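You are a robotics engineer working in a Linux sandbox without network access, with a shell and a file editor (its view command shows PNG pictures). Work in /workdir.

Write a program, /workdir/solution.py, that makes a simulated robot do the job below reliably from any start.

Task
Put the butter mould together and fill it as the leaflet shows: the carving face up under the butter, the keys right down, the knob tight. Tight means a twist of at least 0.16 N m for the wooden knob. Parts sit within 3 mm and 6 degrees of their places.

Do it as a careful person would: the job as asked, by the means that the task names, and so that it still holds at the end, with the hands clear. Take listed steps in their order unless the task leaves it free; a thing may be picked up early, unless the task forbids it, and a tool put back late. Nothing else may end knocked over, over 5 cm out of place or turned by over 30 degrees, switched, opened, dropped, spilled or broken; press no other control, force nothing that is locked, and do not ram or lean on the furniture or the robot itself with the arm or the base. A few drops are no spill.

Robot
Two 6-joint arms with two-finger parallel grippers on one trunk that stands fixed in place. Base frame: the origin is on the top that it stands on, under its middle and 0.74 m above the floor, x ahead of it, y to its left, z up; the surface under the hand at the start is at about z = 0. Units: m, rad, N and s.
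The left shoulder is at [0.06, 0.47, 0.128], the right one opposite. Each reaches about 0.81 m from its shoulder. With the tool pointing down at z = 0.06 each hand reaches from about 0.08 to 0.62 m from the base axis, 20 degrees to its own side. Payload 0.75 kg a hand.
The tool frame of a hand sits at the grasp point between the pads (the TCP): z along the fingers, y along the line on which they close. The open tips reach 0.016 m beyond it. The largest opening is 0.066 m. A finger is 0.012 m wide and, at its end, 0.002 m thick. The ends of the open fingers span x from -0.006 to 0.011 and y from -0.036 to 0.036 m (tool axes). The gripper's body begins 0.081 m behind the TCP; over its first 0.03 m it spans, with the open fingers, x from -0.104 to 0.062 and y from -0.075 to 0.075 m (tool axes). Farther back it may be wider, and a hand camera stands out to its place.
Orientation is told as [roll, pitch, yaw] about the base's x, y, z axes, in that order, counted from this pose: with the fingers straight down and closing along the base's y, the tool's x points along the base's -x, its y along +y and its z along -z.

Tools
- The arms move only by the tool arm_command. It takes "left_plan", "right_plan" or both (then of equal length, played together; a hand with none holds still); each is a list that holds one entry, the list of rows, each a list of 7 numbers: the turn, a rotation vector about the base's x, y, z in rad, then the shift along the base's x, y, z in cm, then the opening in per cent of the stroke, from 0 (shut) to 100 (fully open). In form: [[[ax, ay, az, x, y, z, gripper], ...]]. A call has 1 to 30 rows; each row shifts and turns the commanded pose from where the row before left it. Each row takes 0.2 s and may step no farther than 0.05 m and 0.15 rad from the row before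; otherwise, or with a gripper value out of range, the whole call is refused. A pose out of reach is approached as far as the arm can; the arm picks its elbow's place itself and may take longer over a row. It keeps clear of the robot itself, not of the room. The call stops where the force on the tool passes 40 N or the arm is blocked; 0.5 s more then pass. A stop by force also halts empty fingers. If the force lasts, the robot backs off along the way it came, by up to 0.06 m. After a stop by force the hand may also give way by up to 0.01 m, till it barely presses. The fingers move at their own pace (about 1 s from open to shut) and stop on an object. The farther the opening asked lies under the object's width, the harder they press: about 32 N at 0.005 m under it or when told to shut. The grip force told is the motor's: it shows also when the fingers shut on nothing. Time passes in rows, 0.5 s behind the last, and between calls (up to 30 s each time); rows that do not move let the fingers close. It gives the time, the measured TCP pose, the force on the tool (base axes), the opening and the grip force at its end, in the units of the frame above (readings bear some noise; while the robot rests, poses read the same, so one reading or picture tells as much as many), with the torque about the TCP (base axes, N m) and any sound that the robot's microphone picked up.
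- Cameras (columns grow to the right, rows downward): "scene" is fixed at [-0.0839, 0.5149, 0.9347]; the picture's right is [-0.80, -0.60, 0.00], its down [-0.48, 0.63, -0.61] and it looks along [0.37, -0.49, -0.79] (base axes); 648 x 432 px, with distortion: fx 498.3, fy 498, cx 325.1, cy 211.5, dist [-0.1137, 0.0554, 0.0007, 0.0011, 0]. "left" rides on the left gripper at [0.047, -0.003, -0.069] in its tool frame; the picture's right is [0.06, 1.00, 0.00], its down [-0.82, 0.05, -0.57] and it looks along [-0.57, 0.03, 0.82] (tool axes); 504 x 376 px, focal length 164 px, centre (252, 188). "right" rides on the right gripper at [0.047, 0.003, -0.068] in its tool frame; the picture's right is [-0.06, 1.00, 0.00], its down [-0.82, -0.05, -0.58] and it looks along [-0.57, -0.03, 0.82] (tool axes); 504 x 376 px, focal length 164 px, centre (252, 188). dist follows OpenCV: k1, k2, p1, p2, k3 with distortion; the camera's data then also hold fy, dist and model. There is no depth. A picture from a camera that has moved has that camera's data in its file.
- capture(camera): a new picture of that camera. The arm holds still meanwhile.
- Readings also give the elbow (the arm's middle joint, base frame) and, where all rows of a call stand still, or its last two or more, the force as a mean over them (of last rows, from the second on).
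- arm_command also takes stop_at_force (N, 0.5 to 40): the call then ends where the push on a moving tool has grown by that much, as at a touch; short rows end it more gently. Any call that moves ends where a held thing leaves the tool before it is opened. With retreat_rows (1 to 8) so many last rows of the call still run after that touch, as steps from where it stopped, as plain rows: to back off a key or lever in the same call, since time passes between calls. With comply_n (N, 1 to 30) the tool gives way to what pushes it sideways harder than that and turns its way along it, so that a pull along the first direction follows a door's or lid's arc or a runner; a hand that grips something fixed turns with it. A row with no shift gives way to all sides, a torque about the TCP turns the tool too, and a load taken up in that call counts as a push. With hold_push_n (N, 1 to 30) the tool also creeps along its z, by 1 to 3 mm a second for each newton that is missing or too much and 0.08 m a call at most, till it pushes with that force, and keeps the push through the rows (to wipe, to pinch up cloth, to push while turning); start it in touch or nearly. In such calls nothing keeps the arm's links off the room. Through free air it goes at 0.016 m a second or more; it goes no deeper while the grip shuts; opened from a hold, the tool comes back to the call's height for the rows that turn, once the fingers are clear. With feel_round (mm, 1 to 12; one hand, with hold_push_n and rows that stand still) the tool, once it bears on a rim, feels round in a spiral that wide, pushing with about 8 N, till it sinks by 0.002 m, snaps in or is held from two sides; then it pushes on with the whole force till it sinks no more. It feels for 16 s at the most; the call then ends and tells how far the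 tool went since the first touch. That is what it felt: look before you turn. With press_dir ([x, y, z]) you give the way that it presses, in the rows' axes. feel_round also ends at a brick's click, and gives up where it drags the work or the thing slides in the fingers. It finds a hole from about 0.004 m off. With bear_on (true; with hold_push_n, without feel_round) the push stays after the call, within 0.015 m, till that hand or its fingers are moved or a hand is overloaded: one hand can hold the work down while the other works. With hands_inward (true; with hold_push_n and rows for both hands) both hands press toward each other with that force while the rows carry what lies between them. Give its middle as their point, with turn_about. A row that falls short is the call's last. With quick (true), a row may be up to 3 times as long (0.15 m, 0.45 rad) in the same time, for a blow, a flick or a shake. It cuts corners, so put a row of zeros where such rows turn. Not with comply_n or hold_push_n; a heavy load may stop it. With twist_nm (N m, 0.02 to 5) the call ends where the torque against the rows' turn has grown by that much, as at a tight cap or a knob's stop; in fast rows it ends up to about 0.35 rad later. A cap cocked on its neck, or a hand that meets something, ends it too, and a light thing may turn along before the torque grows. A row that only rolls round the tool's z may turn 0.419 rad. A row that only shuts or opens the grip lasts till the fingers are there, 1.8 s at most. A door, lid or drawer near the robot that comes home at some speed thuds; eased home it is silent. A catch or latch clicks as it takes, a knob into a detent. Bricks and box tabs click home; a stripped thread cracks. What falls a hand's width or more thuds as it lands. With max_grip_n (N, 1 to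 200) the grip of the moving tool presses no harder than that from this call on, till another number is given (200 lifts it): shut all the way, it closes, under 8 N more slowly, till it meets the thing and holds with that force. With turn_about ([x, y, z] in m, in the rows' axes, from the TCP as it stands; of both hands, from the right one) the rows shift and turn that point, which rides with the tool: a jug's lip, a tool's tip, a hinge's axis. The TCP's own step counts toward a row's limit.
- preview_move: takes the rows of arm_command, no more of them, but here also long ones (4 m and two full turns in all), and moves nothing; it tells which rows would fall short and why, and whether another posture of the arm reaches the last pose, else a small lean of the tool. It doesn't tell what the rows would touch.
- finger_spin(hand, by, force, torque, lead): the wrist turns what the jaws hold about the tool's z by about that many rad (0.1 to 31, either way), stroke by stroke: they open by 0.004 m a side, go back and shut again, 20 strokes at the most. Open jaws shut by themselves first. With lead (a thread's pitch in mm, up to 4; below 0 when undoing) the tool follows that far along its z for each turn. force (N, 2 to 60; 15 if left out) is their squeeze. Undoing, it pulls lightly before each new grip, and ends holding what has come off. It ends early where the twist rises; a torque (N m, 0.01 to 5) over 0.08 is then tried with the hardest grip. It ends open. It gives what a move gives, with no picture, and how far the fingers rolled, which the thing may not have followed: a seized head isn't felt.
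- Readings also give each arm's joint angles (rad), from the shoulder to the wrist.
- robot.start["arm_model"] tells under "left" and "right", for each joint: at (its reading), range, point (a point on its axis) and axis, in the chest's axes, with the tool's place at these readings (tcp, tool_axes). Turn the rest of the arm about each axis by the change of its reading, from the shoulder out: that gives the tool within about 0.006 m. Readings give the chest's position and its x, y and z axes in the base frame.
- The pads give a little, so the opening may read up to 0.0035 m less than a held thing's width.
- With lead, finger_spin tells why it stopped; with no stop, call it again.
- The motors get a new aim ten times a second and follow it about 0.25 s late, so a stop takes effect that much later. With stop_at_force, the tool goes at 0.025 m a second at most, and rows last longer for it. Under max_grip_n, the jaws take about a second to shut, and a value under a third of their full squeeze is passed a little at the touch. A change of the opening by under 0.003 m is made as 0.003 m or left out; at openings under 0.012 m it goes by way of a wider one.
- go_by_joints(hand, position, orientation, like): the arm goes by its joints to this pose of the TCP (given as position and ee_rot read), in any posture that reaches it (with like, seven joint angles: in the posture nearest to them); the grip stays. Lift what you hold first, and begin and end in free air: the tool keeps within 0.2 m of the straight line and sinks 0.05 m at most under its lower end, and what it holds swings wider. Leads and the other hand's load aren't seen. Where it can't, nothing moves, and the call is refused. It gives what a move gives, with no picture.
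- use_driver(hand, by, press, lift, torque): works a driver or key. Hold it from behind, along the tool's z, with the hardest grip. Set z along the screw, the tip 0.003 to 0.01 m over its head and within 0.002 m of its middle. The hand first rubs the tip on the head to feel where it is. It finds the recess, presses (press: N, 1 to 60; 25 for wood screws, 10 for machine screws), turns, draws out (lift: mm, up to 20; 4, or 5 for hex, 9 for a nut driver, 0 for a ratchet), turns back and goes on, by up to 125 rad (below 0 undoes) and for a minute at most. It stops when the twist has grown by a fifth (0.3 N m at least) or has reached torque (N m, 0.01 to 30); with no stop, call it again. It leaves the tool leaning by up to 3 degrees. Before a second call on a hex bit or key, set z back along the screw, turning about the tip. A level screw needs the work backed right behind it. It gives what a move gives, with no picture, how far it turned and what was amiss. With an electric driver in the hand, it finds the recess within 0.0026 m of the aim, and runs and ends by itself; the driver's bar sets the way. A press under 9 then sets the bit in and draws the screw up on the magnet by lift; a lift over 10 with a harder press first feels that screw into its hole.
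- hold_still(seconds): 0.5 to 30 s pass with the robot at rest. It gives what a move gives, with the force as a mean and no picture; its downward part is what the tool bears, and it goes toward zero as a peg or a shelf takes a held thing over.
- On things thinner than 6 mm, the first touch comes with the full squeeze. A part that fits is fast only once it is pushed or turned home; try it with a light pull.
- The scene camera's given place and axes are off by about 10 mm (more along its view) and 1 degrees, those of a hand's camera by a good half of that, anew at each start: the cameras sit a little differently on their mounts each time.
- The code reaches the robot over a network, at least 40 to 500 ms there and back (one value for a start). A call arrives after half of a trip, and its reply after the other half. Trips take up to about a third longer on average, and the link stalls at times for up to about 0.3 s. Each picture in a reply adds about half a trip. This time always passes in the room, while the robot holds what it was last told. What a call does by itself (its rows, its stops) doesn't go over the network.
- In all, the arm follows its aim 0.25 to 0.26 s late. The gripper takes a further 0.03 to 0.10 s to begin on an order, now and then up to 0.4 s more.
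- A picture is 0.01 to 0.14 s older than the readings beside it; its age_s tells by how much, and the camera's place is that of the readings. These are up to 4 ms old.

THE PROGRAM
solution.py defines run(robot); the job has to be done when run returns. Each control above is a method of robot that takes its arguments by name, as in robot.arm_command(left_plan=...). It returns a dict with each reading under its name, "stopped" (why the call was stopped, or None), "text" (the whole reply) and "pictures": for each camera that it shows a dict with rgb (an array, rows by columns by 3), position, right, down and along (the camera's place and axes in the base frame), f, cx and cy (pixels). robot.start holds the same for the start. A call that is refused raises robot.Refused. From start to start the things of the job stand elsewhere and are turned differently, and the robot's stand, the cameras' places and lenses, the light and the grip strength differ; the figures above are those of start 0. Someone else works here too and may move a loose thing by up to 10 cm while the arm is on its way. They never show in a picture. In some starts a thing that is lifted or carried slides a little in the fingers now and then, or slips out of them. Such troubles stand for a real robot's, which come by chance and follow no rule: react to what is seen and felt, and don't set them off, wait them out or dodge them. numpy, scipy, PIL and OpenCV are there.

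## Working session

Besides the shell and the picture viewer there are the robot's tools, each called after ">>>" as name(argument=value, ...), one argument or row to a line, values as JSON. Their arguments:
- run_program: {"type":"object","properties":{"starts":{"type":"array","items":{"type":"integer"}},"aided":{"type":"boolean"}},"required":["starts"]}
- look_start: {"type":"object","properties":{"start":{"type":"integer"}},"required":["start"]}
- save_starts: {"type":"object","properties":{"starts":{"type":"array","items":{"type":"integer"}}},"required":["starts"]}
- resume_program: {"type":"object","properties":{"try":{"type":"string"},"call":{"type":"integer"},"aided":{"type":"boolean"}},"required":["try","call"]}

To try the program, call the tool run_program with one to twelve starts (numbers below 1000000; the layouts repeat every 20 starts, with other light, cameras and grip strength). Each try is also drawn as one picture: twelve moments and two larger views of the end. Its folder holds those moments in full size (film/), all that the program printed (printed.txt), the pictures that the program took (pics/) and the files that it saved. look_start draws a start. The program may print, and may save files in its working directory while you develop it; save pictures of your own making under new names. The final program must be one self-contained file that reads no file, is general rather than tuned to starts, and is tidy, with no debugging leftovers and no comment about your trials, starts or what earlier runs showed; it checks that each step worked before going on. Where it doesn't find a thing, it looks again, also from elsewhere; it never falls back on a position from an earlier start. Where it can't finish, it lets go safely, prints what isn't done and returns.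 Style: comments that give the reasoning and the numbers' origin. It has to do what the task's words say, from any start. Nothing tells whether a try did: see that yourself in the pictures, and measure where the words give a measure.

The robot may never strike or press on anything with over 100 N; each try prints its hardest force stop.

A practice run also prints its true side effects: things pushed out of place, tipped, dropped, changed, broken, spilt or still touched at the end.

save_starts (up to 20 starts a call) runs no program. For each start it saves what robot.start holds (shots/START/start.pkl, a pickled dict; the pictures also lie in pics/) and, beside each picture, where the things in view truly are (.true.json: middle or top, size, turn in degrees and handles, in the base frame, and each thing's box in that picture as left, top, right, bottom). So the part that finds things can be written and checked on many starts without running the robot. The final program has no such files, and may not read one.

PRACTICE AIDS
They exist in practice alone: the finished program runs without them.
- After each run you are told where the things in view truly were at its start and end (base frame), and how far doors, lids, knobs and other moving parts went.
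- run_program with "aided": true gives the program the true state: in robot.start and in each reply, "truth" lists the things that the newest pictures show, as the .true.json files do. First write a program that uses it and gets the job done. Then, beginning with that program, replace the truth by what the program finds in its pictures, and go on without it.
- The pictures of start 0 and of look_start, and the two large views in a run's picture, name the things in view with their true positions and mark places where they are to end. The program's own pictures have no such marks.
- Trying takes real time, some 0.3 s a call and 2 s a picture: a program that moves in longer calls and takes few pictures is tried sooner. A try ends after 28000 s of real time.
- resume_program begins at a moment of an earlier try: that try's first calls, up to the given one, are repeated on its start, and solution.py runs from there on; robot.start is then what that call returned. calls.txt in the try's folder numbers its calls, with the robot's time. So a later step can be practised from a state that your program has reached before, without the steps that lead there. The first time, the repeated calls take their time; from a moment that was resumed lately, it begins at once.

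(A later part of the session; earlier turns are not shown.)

View /workdir/pics/a.png

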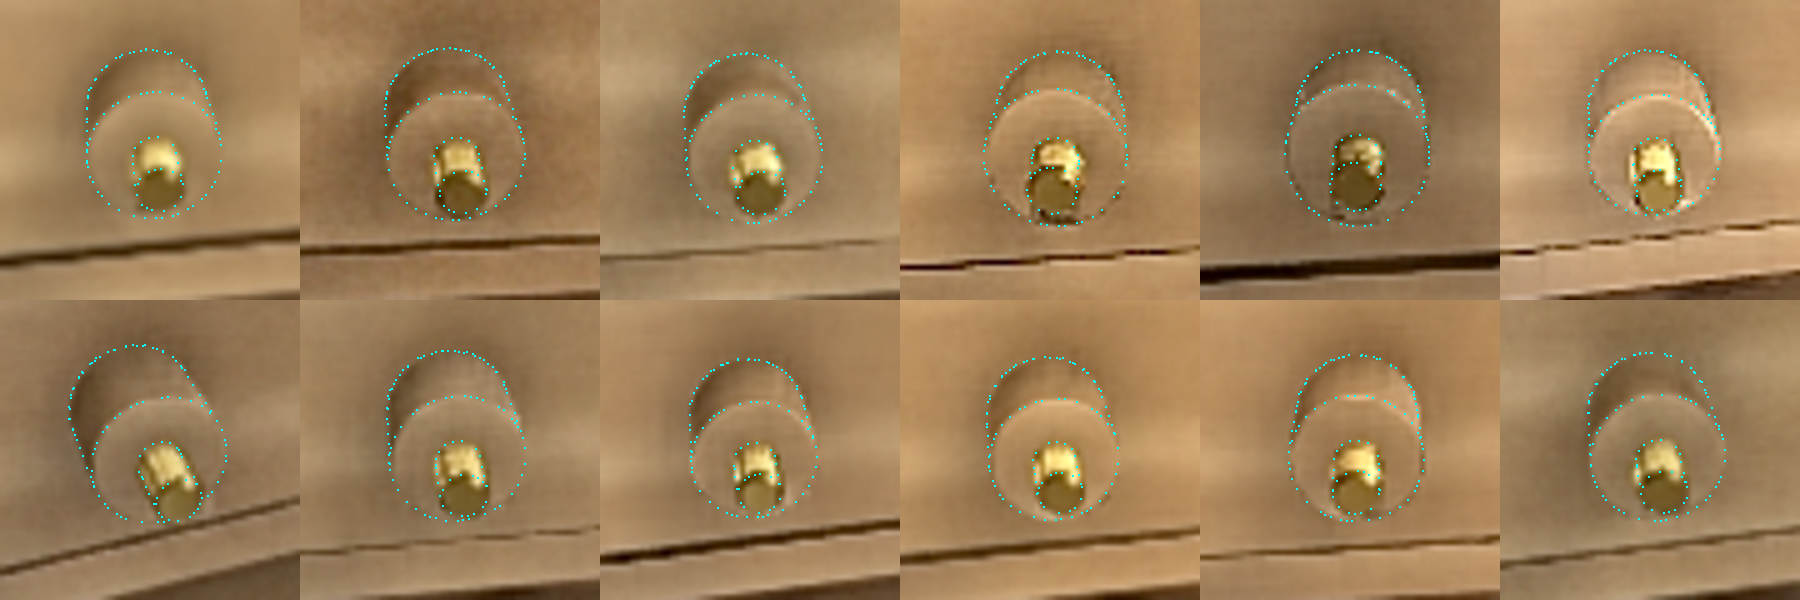

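```bash
cd /workdir && grep -n GAINS dev/*.py; cat dev/g_job.py
```

```text
dev/st2.py:4:GAINS=[];R=[]
dev/st2.py:12:            b.check_hold(h,v);g,j,T=GAINS[-1];L.T=old


# ---------------------------------------------------------------- handling the parts

class Grasp:
    """How a part is taken, across its x: the width there and the fingertips' height on it (mm).

    view gives a cost for the camera's pose in the part's frame; along lists places along the part's y,
    turns the turns (degrees) after which the part looks the same.
    """

    def __init__(self, width, height, opening, view=None, along=(0,), turns=(0, 180), force=200, tip=TIP):
        self.width, self.height, self.opening = width * MM, height * MM, opening * MM
        self.view, self.along, self.turns, self.force, self.tip = view, along, turns, force, tip

    def pose(self, flip, tilt, along=0):
        R = rot(X * tilt) @ rot(Z * flip * np.pi / 2) @ DOWN
        return pose(Y * along * MM + Z * self.height - R @ self.tip, R)


def from_aside(camera):
    """From 55 mm to one side, the camera sees past a part to its foot."""
    return max(55 - abs(camera[1, 3]) / MM, 0) / 10


def with_an_end(camera):
    """Only an end shows where a side board is along its length; the picture spans 49 degrees up and down."""
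    ends = apply(inv(camera), np.array([[0, -90, 62], [0, 90, 62]]) * MM)
    return max(np.arctan2(-ends[:, 1], ends[:, 2]).max() / DEG - 43, 0)


GRASPS = {END_BOARD: Grasp(56, 56, 66, from_aside),
          BLOCK: Grasp(54.6, 4, 66),
          SIDE_BOARD: Grasp(12, 45, 30, with_an_end, along=(-30, -20, -10, 10, 20, 30)),
          KEY: Grasp(19, 59, 36, from_aside, turns=[0]),
          BUTTER: Grasp(52, 26, 66, from_aside, force=5.5),  # it dents from about 7 N on
          PRESSER: Grasp(22, 20, 40, from_aside),
          KNOB: Grasp(36, 22, 52, turns=range(0, 360, 30), tip=TIP * Z)}
TILTS = range(-45, 46, 5)
SLENDER = KEY, SIDE_BOARD  # they stand safely only in their holders
STANDOFF = 0.06
AWKWARD = 8  # a plan's cost; the usual ones are under 5
ORIGIN = np.zeros(3)


def back(T, distance):
    """The tool's pose T, drawn back along the fingers."""
    return T @ pose(-distance * Z)


def lifted(T, height):
    return shifted(T, height * MM * Z)


class Worker(Bench):
    """Takes parts and leads them into their places. Its goals are poses in the plinth's frame.

    The arm is soft, about 1.2 N for each mm by which it is held back, and the plinth slides at 3 to 4 N.
    Its force readings are far coarser than that, so a touch is told by how far the arm lags.
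    """

    def __init__(self, robot):
        super().__init__(robot)
        self.trim = ORIGIN  # makes up for the way the arm misses its aim at present
        self.sources = {}  # where each part was taken from
        self.reviewed = True

    @property
    def held(self):
        return self.on_plinth(self.hand.load)

    # ------------------------------------------------------------ choosing a grasp

    def strain(self, hand, poses, opening, body):
        """A cost for going through these poses of the tool: infinite if one is out of reach or not clear."""
        cost, q = 0.0, None
        for T in poses:
            q = hand.solve(T, q)
            if q is None or min(q[2], q[4]) < 0.25:
                return np.inf
            # A nearly straight elbow makes the arm imprecise, and the wrist should keep off its stops.
            spare = (hand.chain.range[:, 1] - np.abs(q))[[3, 5]].min()
            cost = max(cost, 20 * (0.75 - q[2]), 10 * (0.3 - spare))
        room = min(self.room(hand, T, opening, [*self.others(body), self.leaflet, TRUNK]) for T in poses)
        return cost + max(8 - room / MM, 0) / 3 if room > 0 else np.inf

    def best_route(self, hand, body, G, routes):
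        """The cost of the route that is easiest with the grasp G, and that route."""
        def cost(route):
            poses = [self.plinth.T @ T @ G for T in route]
            return self.strain(hand, [*poses, back(poses[-1], 0.03)], GRASPS[body.shape].width + 8 * MM, body)
        return min(((cost(route), route) for route in routes), key=first)

    def plan(self, hand, body, routes, tilts):
        """The best (cost, turn of the part's own axes, grasp) for taking it along one of the routes."""
        grasp, best, options = GRASPS[body.shape], (np.inf, None, None), []
        for flip, tilt, along in itertools.product((-1, 1), tilts, grasp.along):
            G = grasp.pose(flip, tilt * DEG, along)
            options.append(((tilt / 30) ** 2 + abs(along) / 30 + (grasp.view(G @ hand.mount) if grasp.view else 0), G))

        def taking(T):
            return self.strain(hand, [T, back(T, STANDOFF), lifted(T, 40)], grasp.opening, body)

        for cost, G in sorted(options, key=first):
            if cost < best[0]:
                here, turn = min((taking(body.T @ pose(yaw=t * DEG) @ G), t * DEG) for t in grasp.turns)
                if cost + here < best[0]:
                    best = min(best, (cost + here + self.best_route(hand, body, G, routes)[0], turn, G), key=first)
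        return best

    def choose(self, shape, routes, hands, tilts):
        """The best plan for a part of this shape, with its hand and part. The first hand is preferred."""
        for hand in self.hands:
            if hand.load and hand.load.shape is shape:
                cost = self.best_route(hand, hand.load, hand.grasp, routes)[0]
                return cost if hand in hands else np.inf, 0.0, hand.grasp, hand, hand.load
        loose = [b for b in self.bodies if b.shape is shape and b.seat is None]
        loose = [b for b in loose if b.carrier] or loose  # one that lies on the mould is in the way
        best = np.inf, None, None, None, None
        for hand in hands:
            if not hand.load and best[0] > AWKWARD:
                best = min(best, *[(*self.plan(hand, b, routes, tilts), hand, b) for b in loose], key=first)
        return best

    # ------------------------------------------------------------ taking

    def fetch(self, shape, routes, hands, tilts=TILTS, direct=False):
        """Has one of the hands take a part of this shape, unless it holds one. Returns the best route.

        If that is awkward, the part is first stood on the free table in front of the plinth, which both
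        hands reach with ease.
        """
        cost, turn, G, hand, body = self.choose(shape, routes, hands, tilts)
        if cost > AWKWARD and not direct and shape not in SLENDER:
            spots = [place(x, y, -22, yaw * DEG)
                     for x in (-135, -165) for y in (0, -40, 40) for yaw in range(0, 360, 45)]
            spots = [T for T in spots if all(clearance(Body(shape, self.plinth.T @ T), b) > 10 * MM
                                             for b in self.bodies if b.carrier not in self.hands)]
            ways = [[lifted(T, 40), T] for T in spots]
            self.set_down(self.fetch(shape, ways, self.hands, range(-55, 56, 5), direct=True)[-1])
            return self.fetch(shape, routes, hands, tilts, direct=True)
        if hand is None:
            self.put_back()
            raise Trouble(f"there is no way to take the {NAMES[shape]}")
        if not hand.load:
            body.T = body.T @ pose(yaw=turn)
            self.pick(hand, body, G)
        self.use(hand)
        return self.best_route(hand, body, hand.grasp, routes)[1]

    def pick(self, hand, body, G):
        grasp = GRASPS[body.shape]
        self.use(hand)
        hand.opening = grasp.opening
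        hand.sync()
        hand.travel(back(body.T @ G, STANDOFF), self.ceiling)
        self.check_loose(hand, body, spread([2, 2, 0.7], [0.5, 0.5, 2]))
        hand.move(back(body.T @ G, 0.025))
        self.check_loose(hand, body, spread([1, 1, 0.5], [0.3, 0.3, 1]))
        hand.move(body.T @ G, pace=0.005)
        if norm(gap(hand.T, body.T @ G)[:3]) > 7 * MM:
            raise Trouble(f"the fingers do not get round the {body.name}")
        self.sources.setdefault(body, body.T)
        hand.take(body, grasp.force)
        # The pads give, so the opening reads up to 3.5 mm less than the width.
        if not -4.5 * MM < hand.width - grasp.width < 2.5 * MM:
            self.lose(hand.hand_off())
            raise Trouble(f"the fingers have not closed well on the {body.name}")
        body.score = 0.75
        self.lift()
        if body.shape is KEY:  # it shows better against the tray than against its dark holder
            hand.travel(shifted(hand.T, 0.04 * self.plinth.T[:3, 0]), self.ceiling, sink=False)
        self.look(hand)

    def lift(self):
        """Takes the load out of whatever it stands in."""
        hand, (x, y, z) = self.hand, self.held[:3, 3] / MM
        self.trim, hand.load.grounded, hand.load.fresh = ORIGIN, False, True
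        if hand.load.shape is SIDE_BOARD and abs(x) < 75 and abs(y) < 30 and z < 50:
            self.bring(shifted(self.held, (np.sign(x) * 80 - x) * MM * X))  # off the tenons
        if hand.load.corners[:, 2].min() < self.ceiling and hand.solve(lifted(hand.T, 35), hand.q) is not None:
            hand.move(lifted(hand.T, 35), pace=0.006)

    # ------------------------------------------------------------ leading in

    def bring(self, *poses, pace=0.004, point=ORIGIN):
        """Moves the load through these poses. Returns by how many mm its point falls short of the last."""
        self.hand.move(*[self.plinth.T @ shifted(T, self.trim) @ self.hand.grasp for T in poses], pace=pace)
        return (apply(poses[-1], point) - apply(self.held, point)) / MM

    def hover(self, where):
        """Carries the load over and comes down to the pose where(), checking on the way."""
        hand, self.trim = self.hand, ORIGIN
        hand.travel(self.plinth.T @ lifted(where(), 20) @ hand.grasp, self.ceiling, sink=False)
        self.watch(hand)
        for height in (20, 0):
            if (self.held - where())[2, 3] / MM > height * 1.7:
                self.bring(lifted(where(), height), pace=0.006)
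                self.watch(hand)

    def feed(self, at, way, depths, point=ORIGIN, give=3.0):
        """Leads the load along way to at(depth), depth by depth, till it lags by give (mm) or rides up."""
        for depth in depths:
            miss = self.bring(at(depth), pace=0.0025, point=point)
            if miss @ way > give or miss[2] < -give - 1:
                break

    def enter(self, at, way, across, point=ORIGIN, needed=2.0, proof=lambda: True):
        """Pecks at an opening till the load's point is seen to be so many mm in, and proof() agrees.

        at(depth) gives the load's pose that deep in the opening, which it enters along way. Openings
        leave 0.5 to 1 mm to each side, and arm and pictures are each good to about 0.5 mm. So the steps
        of the run-up trim the aim, and later pecks try beside it, along the axes in across.
        """
        spots = sorted(itertools.product(range(-3, 4), repeat=len(across)), key=norm)[:13]
        for spot in [spots[0], *spots]:
            aside = 0.9 * MM * np.dot(spot, across)
            self.bring(shifted(at(-7), aside))
            for depth in (-4.5, -2):
                miss = self.bring(shifted(at(depth), aside), pace=0.0025, point=point)
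                if self.hand.load.grounded:  # it is aimed too low on purpose, and friction holds it back
                    miss[2] = min(miss[2] + 2, 0)
                else:
                    miss -= (miss @ way) * way
                self.trim = np.clip(self.trim + 0.6 * miss * MM, -4 * MM, 4 * MM)
            self.feed(lambda d: shifted(at(d), aside), way, np.arange(0.5, needed + 4, 1.75), point)
            self.watch(self.hand)
            if (apply(self.held, point) - apply(at(0), point)) @ way > needed * MM and proof():
                self.trim = self.trim + aside
                return
            # Straight back first: moving aside while it touches would make it pivot.
            self.hand.move(shifted(self.hand.T, self.plinth.T[:3, :3] @ way * -6 * MM), pace=0.004)
        raise Trouble(f"the {self.hand.load.name} does not go in")

    def settle(self, T, press, slack):
        """Lowers the load to T and aims press mm farther. It must get to within slack mm, and drops the rest."""
        height = (self.held - T)[2, 3] / MM
        depths = np.linspace(-height, press, int(abs(height + press) / 4) + 2)[1:]
        self.feed(lambda depth: lifted(T, -depth), -Z, depths, give=max(press + 2, 4))
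        self.watch(self.hand)
        if (self.held - T)[2, 3] > slack * MM:
            raise Trouble(f"the {self.hand.load.name} does not go right down")

    # ------------------------------------------------------------ letting go

    def release(self, seat, play=10 * MM):
        hand = self.hand
        hand.relax()
        body = hand.hand_off(self.plinth)
        body.seat = body.local = seat
        hand.grip(hand.width + play)
        hand.move(back(hand.T, 0.035))
        self.review([self.watch(hand)], body)

    def movable(self, body):
        """Whether a seated part could be knocked out of its place, since the next part does not hold it yet."""
        lock = {END_BOARD: SIDE_BOARD, BLOCK: SIDE_BOARD, SIDE_BOARD: KEY, PRESSER: KNOB}.get(body.shape)
        return lock is not None and all(clearance(body, other) > 3 * MM for other in self.seated(lock))

    def review(self, views=(), newest=None):
        """Checks the newest part of the mould and the movable ones, from more sides if one looks doubtful."""
        hand = max(self.hands, key=lambda h: (not h.load, h is self.hand))
        views = [*views, *self.inspect(hand)]
        parts = [b for b in self.seated() if b is newest or self.movable(b)]
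        doubtful = [b for b in parts if accord(views, [b], self.others(b)) < MATCH]
        if doubtful:
            views += self.inspect(hand, (-90, 90))
        for body in parts:
            if body is newest or body in doubtful:
                self.confirm(views, body)
        self.reviewed = True

    def set_down(self, T):
        """Stands the load at T, off the mould."""
        hand = self.hand
        self.hover(lambda: lifted(T, 8))
        self.feed(lambda depth: lifted(T, -depth), -Z, (-4, 0, 3))
        self.look(hand)
        hand.relax()
        body = hand.hand_off()
        hand.grip(GRASPS[body.shape].opening)
        hand.move(back(hand.T, 0.045))
        self.check_loose(hand, body, spread([1, 1, 0.5], [0.3, 0.3, 1]))

    def put_back(self):
        """Returns whatever the hands hold to where it was taken from."""
        for hand in sorted(self.hands, key=lambda h: h is not self.hand):
            if hand.load:
                self.use(hand)
                self.set_down(inv(self.plinth.T) @ self.sources[hand.load])

    def recover(self):
        """Gets the hand clear after a step has failed, and finds out whether it still has its load."""
        hand, self.reviewed = self.hand, not self.seated()
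        if hand.load:
            try:
                hand.grip(0)
            except Trouble:
                self.lose(hand.hand_off())
        if hand.load:
            self.lift()
            # A part may have shifted in the fingers in a way that the pictures do not make out.
            hand.load.failures += 1
            if (hand.load.score < 0.4 or hand.load.failures % 2 == 0) and hand.load.shape not in SLENDER:
                self.put_back()
        else:
            hand.grip(max(hand.width + 10 * MM, hand.opening))
            if apply(hand.T, TIP)[2] < self.ceiling and hand.solve(back(hand.T, 0.035), hand.q) is not None:
                hand.move(back(hand.T, 0.035))
        hand.sync()


# ---------------------------------------------------------------- the leaflet's steps

PITCH = 1.25  # mm, of the stud's thread: the knob sinks 1.05 mm in a stroke of 5.3 rad
TURN = 5.2  # a stroke, with the last joint's zero in its middle; that joint's stops are at 3.05
UPRIGHT = GRASPS[KNOB].pose(1, 0)
RIM = 62  # mm, the mould's height above the plinth


class Job(Worker):
    def __init__(self, robot):
        super().__init__(robot)
        self.steps = [*[(END_BOARD, place(0, end * SLOT_Y, -8), self.set_end_board) for end in (-1, 1)],
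                      (BLOCK, place(0, 0, 0), self.lay_block),
                      *[(SIDE_BOARD, place(side * 34, 0, 0), self.slide_side_board) for side in (1, -1)],
                      *[(KEY, place(side * 49.5, end * SLOT_Y, 8, np.arccos(side)), self.drive_key)
                        for end in (1, -1) for side in (1, -1)],
                      (BUTTER, place(0, 0, 12), self.put_butter),
                      (PRESSER, place(0, 0, 50), self.lay_presser),
                      (KNOB, place(0, 0, 82), self.screw_knob)]
        self.stud = None  # the knob's pose at the foot of the stud, turned as when a stroke begins

    def due(self):
        return [step for step in self.steps if all(body.seat is not step[1] for body in self.bodies)]

    def advance(self):
        """Does the next thing that is due. Tells whether there was one."""
        if not self.mapped:
            self.survey()
        elif self.lost:
            body = self.lost[0]
            seat = next(seat for shape, seat, _ in self.due() if shape is body.shape)
            self.search(body, lifted(seat, 7) if body.shape is KNOB else seat)  # a knob drops as far as the thread
        elif not self.reviewed:
            self.review()
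        elif self.due():
            _, seat, step = self.due()[0]
            step(seat)
        else:
            return False
        return True

    def set_end_board(self, seat):
        self.fetch(END_BOARD, [[lifted(seat, 25), seat]], self.hands)
        self.hover(lambda: lifted(seat, 17))
        self.enter(lambda depth: lifted(seat, 8 - depth), -Z, [X, Y])
        self.settle(seat, 3, 3)
        self.release(seat)

    def lay_block(self, seat):
        """Tilted, the block has 4 mm to spare between the end boards; most goes to the end that passes a rim."""
        def tilted(angle, height, toward_low_end=0):
            middle = place(0, -np.sign(angle) * toward_low_end, height + 49.4 * abs(np.sin(angle * DEG)) + 6)
            return middle @ pose(R=rot(X * angle * DEG)) @ pose(-6 * MM * Z)

        routes = [[tilted(a, 68, -3), tilted(a, 31, 1), tilted(a, 4, 0.7), tilted(a / 2, 3), seat] for a in (-22, 22)]
        route = self.fetch(BLOCK, routes, self.hands)
        self.hover(lambda: route[0])
        for T in route[1:4]:
            if norm(self.bring(T, pace=0.005)) > 5:
                raise Trouble("the carved block does not pass between the end boards")
            self.watch(self.hand)
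        self.bring(lifted(seat, 2.5))
        self.settle(seat, 1, 4)
        self.release(seat)

    def slide_side_board(self, seat):
        """Led in askew, the board takes one tenon first; that end board then yields as it seeks the other.

        It is kept lightly pressed onto the plinth: if it rides 1 mm high, it prises up the end boards.
        """
        side, low = np.sign(seat[0, 3]), -1.5
        way = -side * X
        self.fetch(SIDE_BOARD, [[place(side * 82, 0, 30), place(side * 82, 0, 0), seat]], self.hands)
        hand = self.hand
        camera = seat @ hand.grasp @ hand.mount
        ends = sorted(self.seated(END_BOARD), key=lambda b: abs((b.seat - camera)[1, 3]))
        mortises = [end.seat[1, 3] * Y for end in ends]

        def facing(lead, depths, height=low):
            """The board's pose so many mm onto each tenon, and in line with the lead one."""
            tips = [apply(self.on_plinth(end), np.array([side * 64, 0, 40]) * MM) + depth * MM * way
                    for end, depth in zip(ends, depths)]
            yaw = -(tips[0] - tips[1])[0] / (mortises[0] - mortises[1])[1]
            return place(*tips[lead][:2] / MM, height, yaw) @ pose(-6 * MM * way - mortises[lead])

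        self.hover(lambda: facing(0, (-8, -16), 8))
        self.ground(facing(0, (-8, -16)))
        self.enter(lambda depth: facing(0, (depth, depth - 8)), way, [Y], mortises[0])
        self.enter(lambda depth: facing(1, (7.5 + depth / 3, depth)), way, [Y], mortises[1])
        self.trim = self.trim * X
        hand.grip(0, max_grip_n=10)  # in a light grip the board stays level by itself
        stalls = 0
        while stalls < 6:
            self.ground(self.held)
            # 18 mm at a time, in case the whole mould slides along.
            left = (seat - self.held)[:3, 3] @ way / MM
            depths = np.linspace(-left, min(18 - left, 1), 7 if left > 8 else 4)[1:]
            self.feed(lambda depth: lifted(shifted(seat, depth * MM * way), low), way, depths)
            self.watch(hand)
            before, left = left, (seat - self.held)[:3, 3] @ way / MM
            if left < 1 + 0.2 * stalls:
                return self.release(seat)
            if before - left < 6:  # let go for a moment, the boards drop back from wherever they have jammed
                stalls += 1
                slid = apply(hand.grasp, TIP)[2] - GRASPS[SIDE_BOARD].height
                hand.relax()
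                hand.grip(hand.width + 8 * MM)
                hand.move(shifted(hand.T, -slid * Z))
                hand.grip(0)
        raise Trouble("the side board does not slide home")

    def ground(self, T):
        """Presses the load onto the plinth at T: it turns level in the fingers, and its height is known."""
        hand = self.hand
        self.bring(place(*T[:2, 3] / MM, -4, yaw_of(T)))
        tips = apply(hand.grasp, TIP)
        T = self.held @ pose(tips, rot(X * -np.arctan2(*self.held[2, 1:3]))) @ pose(-tips)
        T[2, 3] = PLINTH_TOP
        hand.load.T, hand.load.grounded = self.plinth.T @ T, True
        self.watch(hand)

    def drive_key(self, seat):
        """The key's flat side goes to the board; its tapered end lets it start 1 mm farther out."""
        self.fetch(KEY, [[lifted(seat, 45) @ pose(5 * MM * X), seat]], self.hands[::-1])
        board = min(self.seated(END_BOARD), key=lambda b: abs((b.seat - seat)[1, 3]))

        def in_slot(depth):
            slot = np.array([np.sign(seat[0, 3]) * 50.5, 0, 50 - depth]) * MM
            return pose(apply(self.on_plinth(board), slot), seat[:3, :3])

        self.hover(lambda: in_slot(-9) @ pose(4 * MM * X))
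        # Seen end on, the key's depth is uncertain by 3 mm. It rubs in its slot, so it gets about 8 N.
        self.enter(in_slot, -Z, [Y], needed=4.5)
        self.settle(in_slot(34), 7, 6)
        self.release(seat)

    def lead_into_mould(self, shape, half, wall, T):
        """Puts one end of a part in, clear of the wall, then moves it up to that wall and lowers the other.

        half is half its length, wall how far out that end is aimed (mm; the wall is at 50), T its goal.
        """
        def tipped(end, y, z, angle):
            return place(0, end * y, z) @ pose(R=rot(-end * angle * DEG * X)) @ pose(-end * half * MM * Y)

        routes = {end: [tipped(end, 44, RIM + 25, 8), tipped(end, 44, RIM - 6, 8), T] for end in (-1, 1)}
        end = 1 if self.fetch(shape, list(routes.values()), self.hands[::-1]) is routes[1] else -1
        self.hover(lambda: tipped(end, 44, RIM + 9, 8))
        self.enter(lambda depth: tipped(end, 44, RIM - depth, 8), -Z, [X], end * half * MM * Y)
        self.bring(tipped(end, wall, RIM - 6, 8), tipped(end, wall, RIM - 8, 0), pace=0.002)
        self.watch(self.hand)
        if apply(self.held, np.outer([-half, half], MM * Y))[:, 2].max() > place(0, 0, RIM - 3)[2, 3]:
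            raise Trouble(f"an end of the {NAMES[shape]} has caught on the rim")

    def put_butter(self, seat):
        """There is no room for the fingers in the mould, so the butter slides down the last 29 mm alone."""
        low = lifted(seat, 29)
        self.lead_into_mould(BUTTER, 48, 50.5, low)
        self.settle(low, 0, 7)
        self.release(seat, 6 * MM)

    def lay_presser(self, seat):
        self.lead_into_mould(PRESSER, 49, 51.5, seat)
        self.settle(seat, 1.5, 4)
        self.release(seat)

    def on_stud(self, height, turn=0.0):
        """The knob's pose so many mm above its seat, after this much of a stroke."""
        return lifted(self.stud, height - PITCH * turn / (2 * np.pi)) @ pose(yaw=-turn)

    def around(self, height, turn=0.0):
        return self.plinth.T @ self.on_stud(height, turn) @ UPRIGHT

    def stroke(self, height, *turns):
        self.hand.move(*[self.around(height, turn) for turn in np.linspace(*turns, 5)[1:]], pace=0.014)

    def screw_knob(self, seat):
        """The wrist turns the knob, so a hand must stand upright over the stud: the nearer one."""
        hand = max(self.hands, key=lambda h: h.sign * self.plinth.T[1, 3])
        knob, grasp = next(b for b in self.bodies if b.shape is KNOB), GRASPS[KNOB]
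        routes = [[lifted(seat, z) @ pose(yaw=yaw * DEG) for z in (28, 8)] for yaw in range(0, 360, 30)]
        above = self.best_route(hand, knob, UPRIGHT, routes)[1][0]
        yaw = yaw_of(above) + TURN / 2 - hand.sign * hand.reach(self.plinth.T @ above @ UPRIGHT)[5]
        # The presser has 1 mm of play; a fit beyond that has taken the mould's rim for its edge.
        aside = np.clip(self.on_plinth(self.seated(PRESSER)[0])[:3, 3] * [1, 1, 0], -MM, MM)
        self.stud = shifted(seat, aside) @ pose(yaw=yaw)
        if knob.seat is None:
            self.fetch(KNOB, routes, [hand], [0])
            # The knob is round, so it may count as turned any way in the fingers.
            knob.local = knob.local @ pose(yaw=-yaw_of(UPRIGHT @ knob.local))
            self.hover(lambda: self.on_stud(21))
            # The stud is 11.3 mm long, and the knob slides down to 7 mm before the thread takes.
            self.enter(lambda depth: self.on_stud(11.3 - depth), -Z, [X, Y], needed=2.0, proof=self.takes_thread)
            hand.hand_off(self.plinth)
            knob.seat = knob.local = self.on_stud(7, TURN)
            hand.grip(grasp.opening)
            self.stroke(6, TURN, 0)
        else:
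            self.use(hand)
            hand.opening = grasp.opening
            hand.travel(self.around(40), self.ceiling)
        for _ in range(12):
            self.watch(hand)
            height = (knob.local - seat)[2, 3] / MM
            hand.move(self.around(height))
            # A light grip slips at about 0.15 N m, should the knob get to its seat early.
            hand.grip(0, max_grip_n=12 if height > 1.5 else 30)
            if hand.width < grasp.width - 5 * MM:
                self.lose(knob)
                raise Trouble("the knob is not on the stud")
            if height > 1.5:
                self.stroke(height - 0.5, 0, TURN)
            elif self.tighten(height - 0.5):
                knob.seat = knob.local = seat
                hand.grip(grasp.opening)
                hand.move(back(hand.T, 0.035))
                return self.review([self.watch(hand)], knob)
            knob.seat = knob.local = self.on_stud(max(height, 1), TURN)
            hand.grip(grasp.opening)
            self.stroke(height - 1, TURN, 0)
        raise Trouble("the knob does not get tight")

    def takes_thread(self):
        """Gives the held knob a stroke, and tells by its height whether the thread has taken.

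        It then is 6 mm above its seat. On the stud's top it gets to 9 mm, as the butter gives under the push.
        """
        hand = self.hand
        if norm((self.held - self.stud)[:2, 3]) > 3 * MM:
            return False
        height = 6.5 + (hand.grasp - UPRIGHT)[2, 3] / MM
        self.stroke(height, 0, TURN)
        self.watch(hand)
        if (self.held - self.stud)[2, 3] < 7.7 * MM:
            return True
        self.stroke(height + 1, TURN, -0.3)
        return False

    def tighten(self, height):
        """Turns the knob step by step through one stroke, and tells whether it has got tight.

        On its seat the knob takes 0.7 N m more for each rad. The reading includes 0.04 N m of friction
        in the wrist and has as much noise, so three readings must show 0.26 N m on average.
        """
        turn, twists = 0.0, [0.0] * 3
        while turn < TURN - 0.2:
            turn += 0.2 if twists[-1] < 0.12 else 0.04
            self.hand.move(self.around(height, turn), pace=0.005)
            twists.append(self.hand.twist)
            # A weak grip may slip sooner, and a little less is still tight.
            if np.mean(twists[-3:]) > 0.26 or (len(twists) > 15 and np.mean(twists[-15:]) > 0.21):
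                return True
        return False

    def leave(self):
        """Puts back whatever is still held, and takes both hands away."""
        with contextlib.suppress(Trouble):
            self.put_back()
        for hand in sorted(self.hands, key=lambda h: h is not self.hand):
            with contextlib.suppress(Trouble):
                self.park(hand)


def run(robot):
    job = Job(robot)
    # Each new try begins with backing off and looking; so many leave room for slips and moved parts.
    for tries in range(20):
        try:
            if tries:
                job.recover()
            while job.advance():
                pass
            break
        except Trouble as trouble:
            print(f"Trouble: {trouble}.")
    else:
        with contextlib.suppress(Trouble):
            job.recover()
    job.leave()
    missing = [NAMES[shape] for shape, _, _ in job.due()]
    print(f"Not done: {', '.join(missing)}." if missing else "The mould is together and filled, and the knob is tight.")
```

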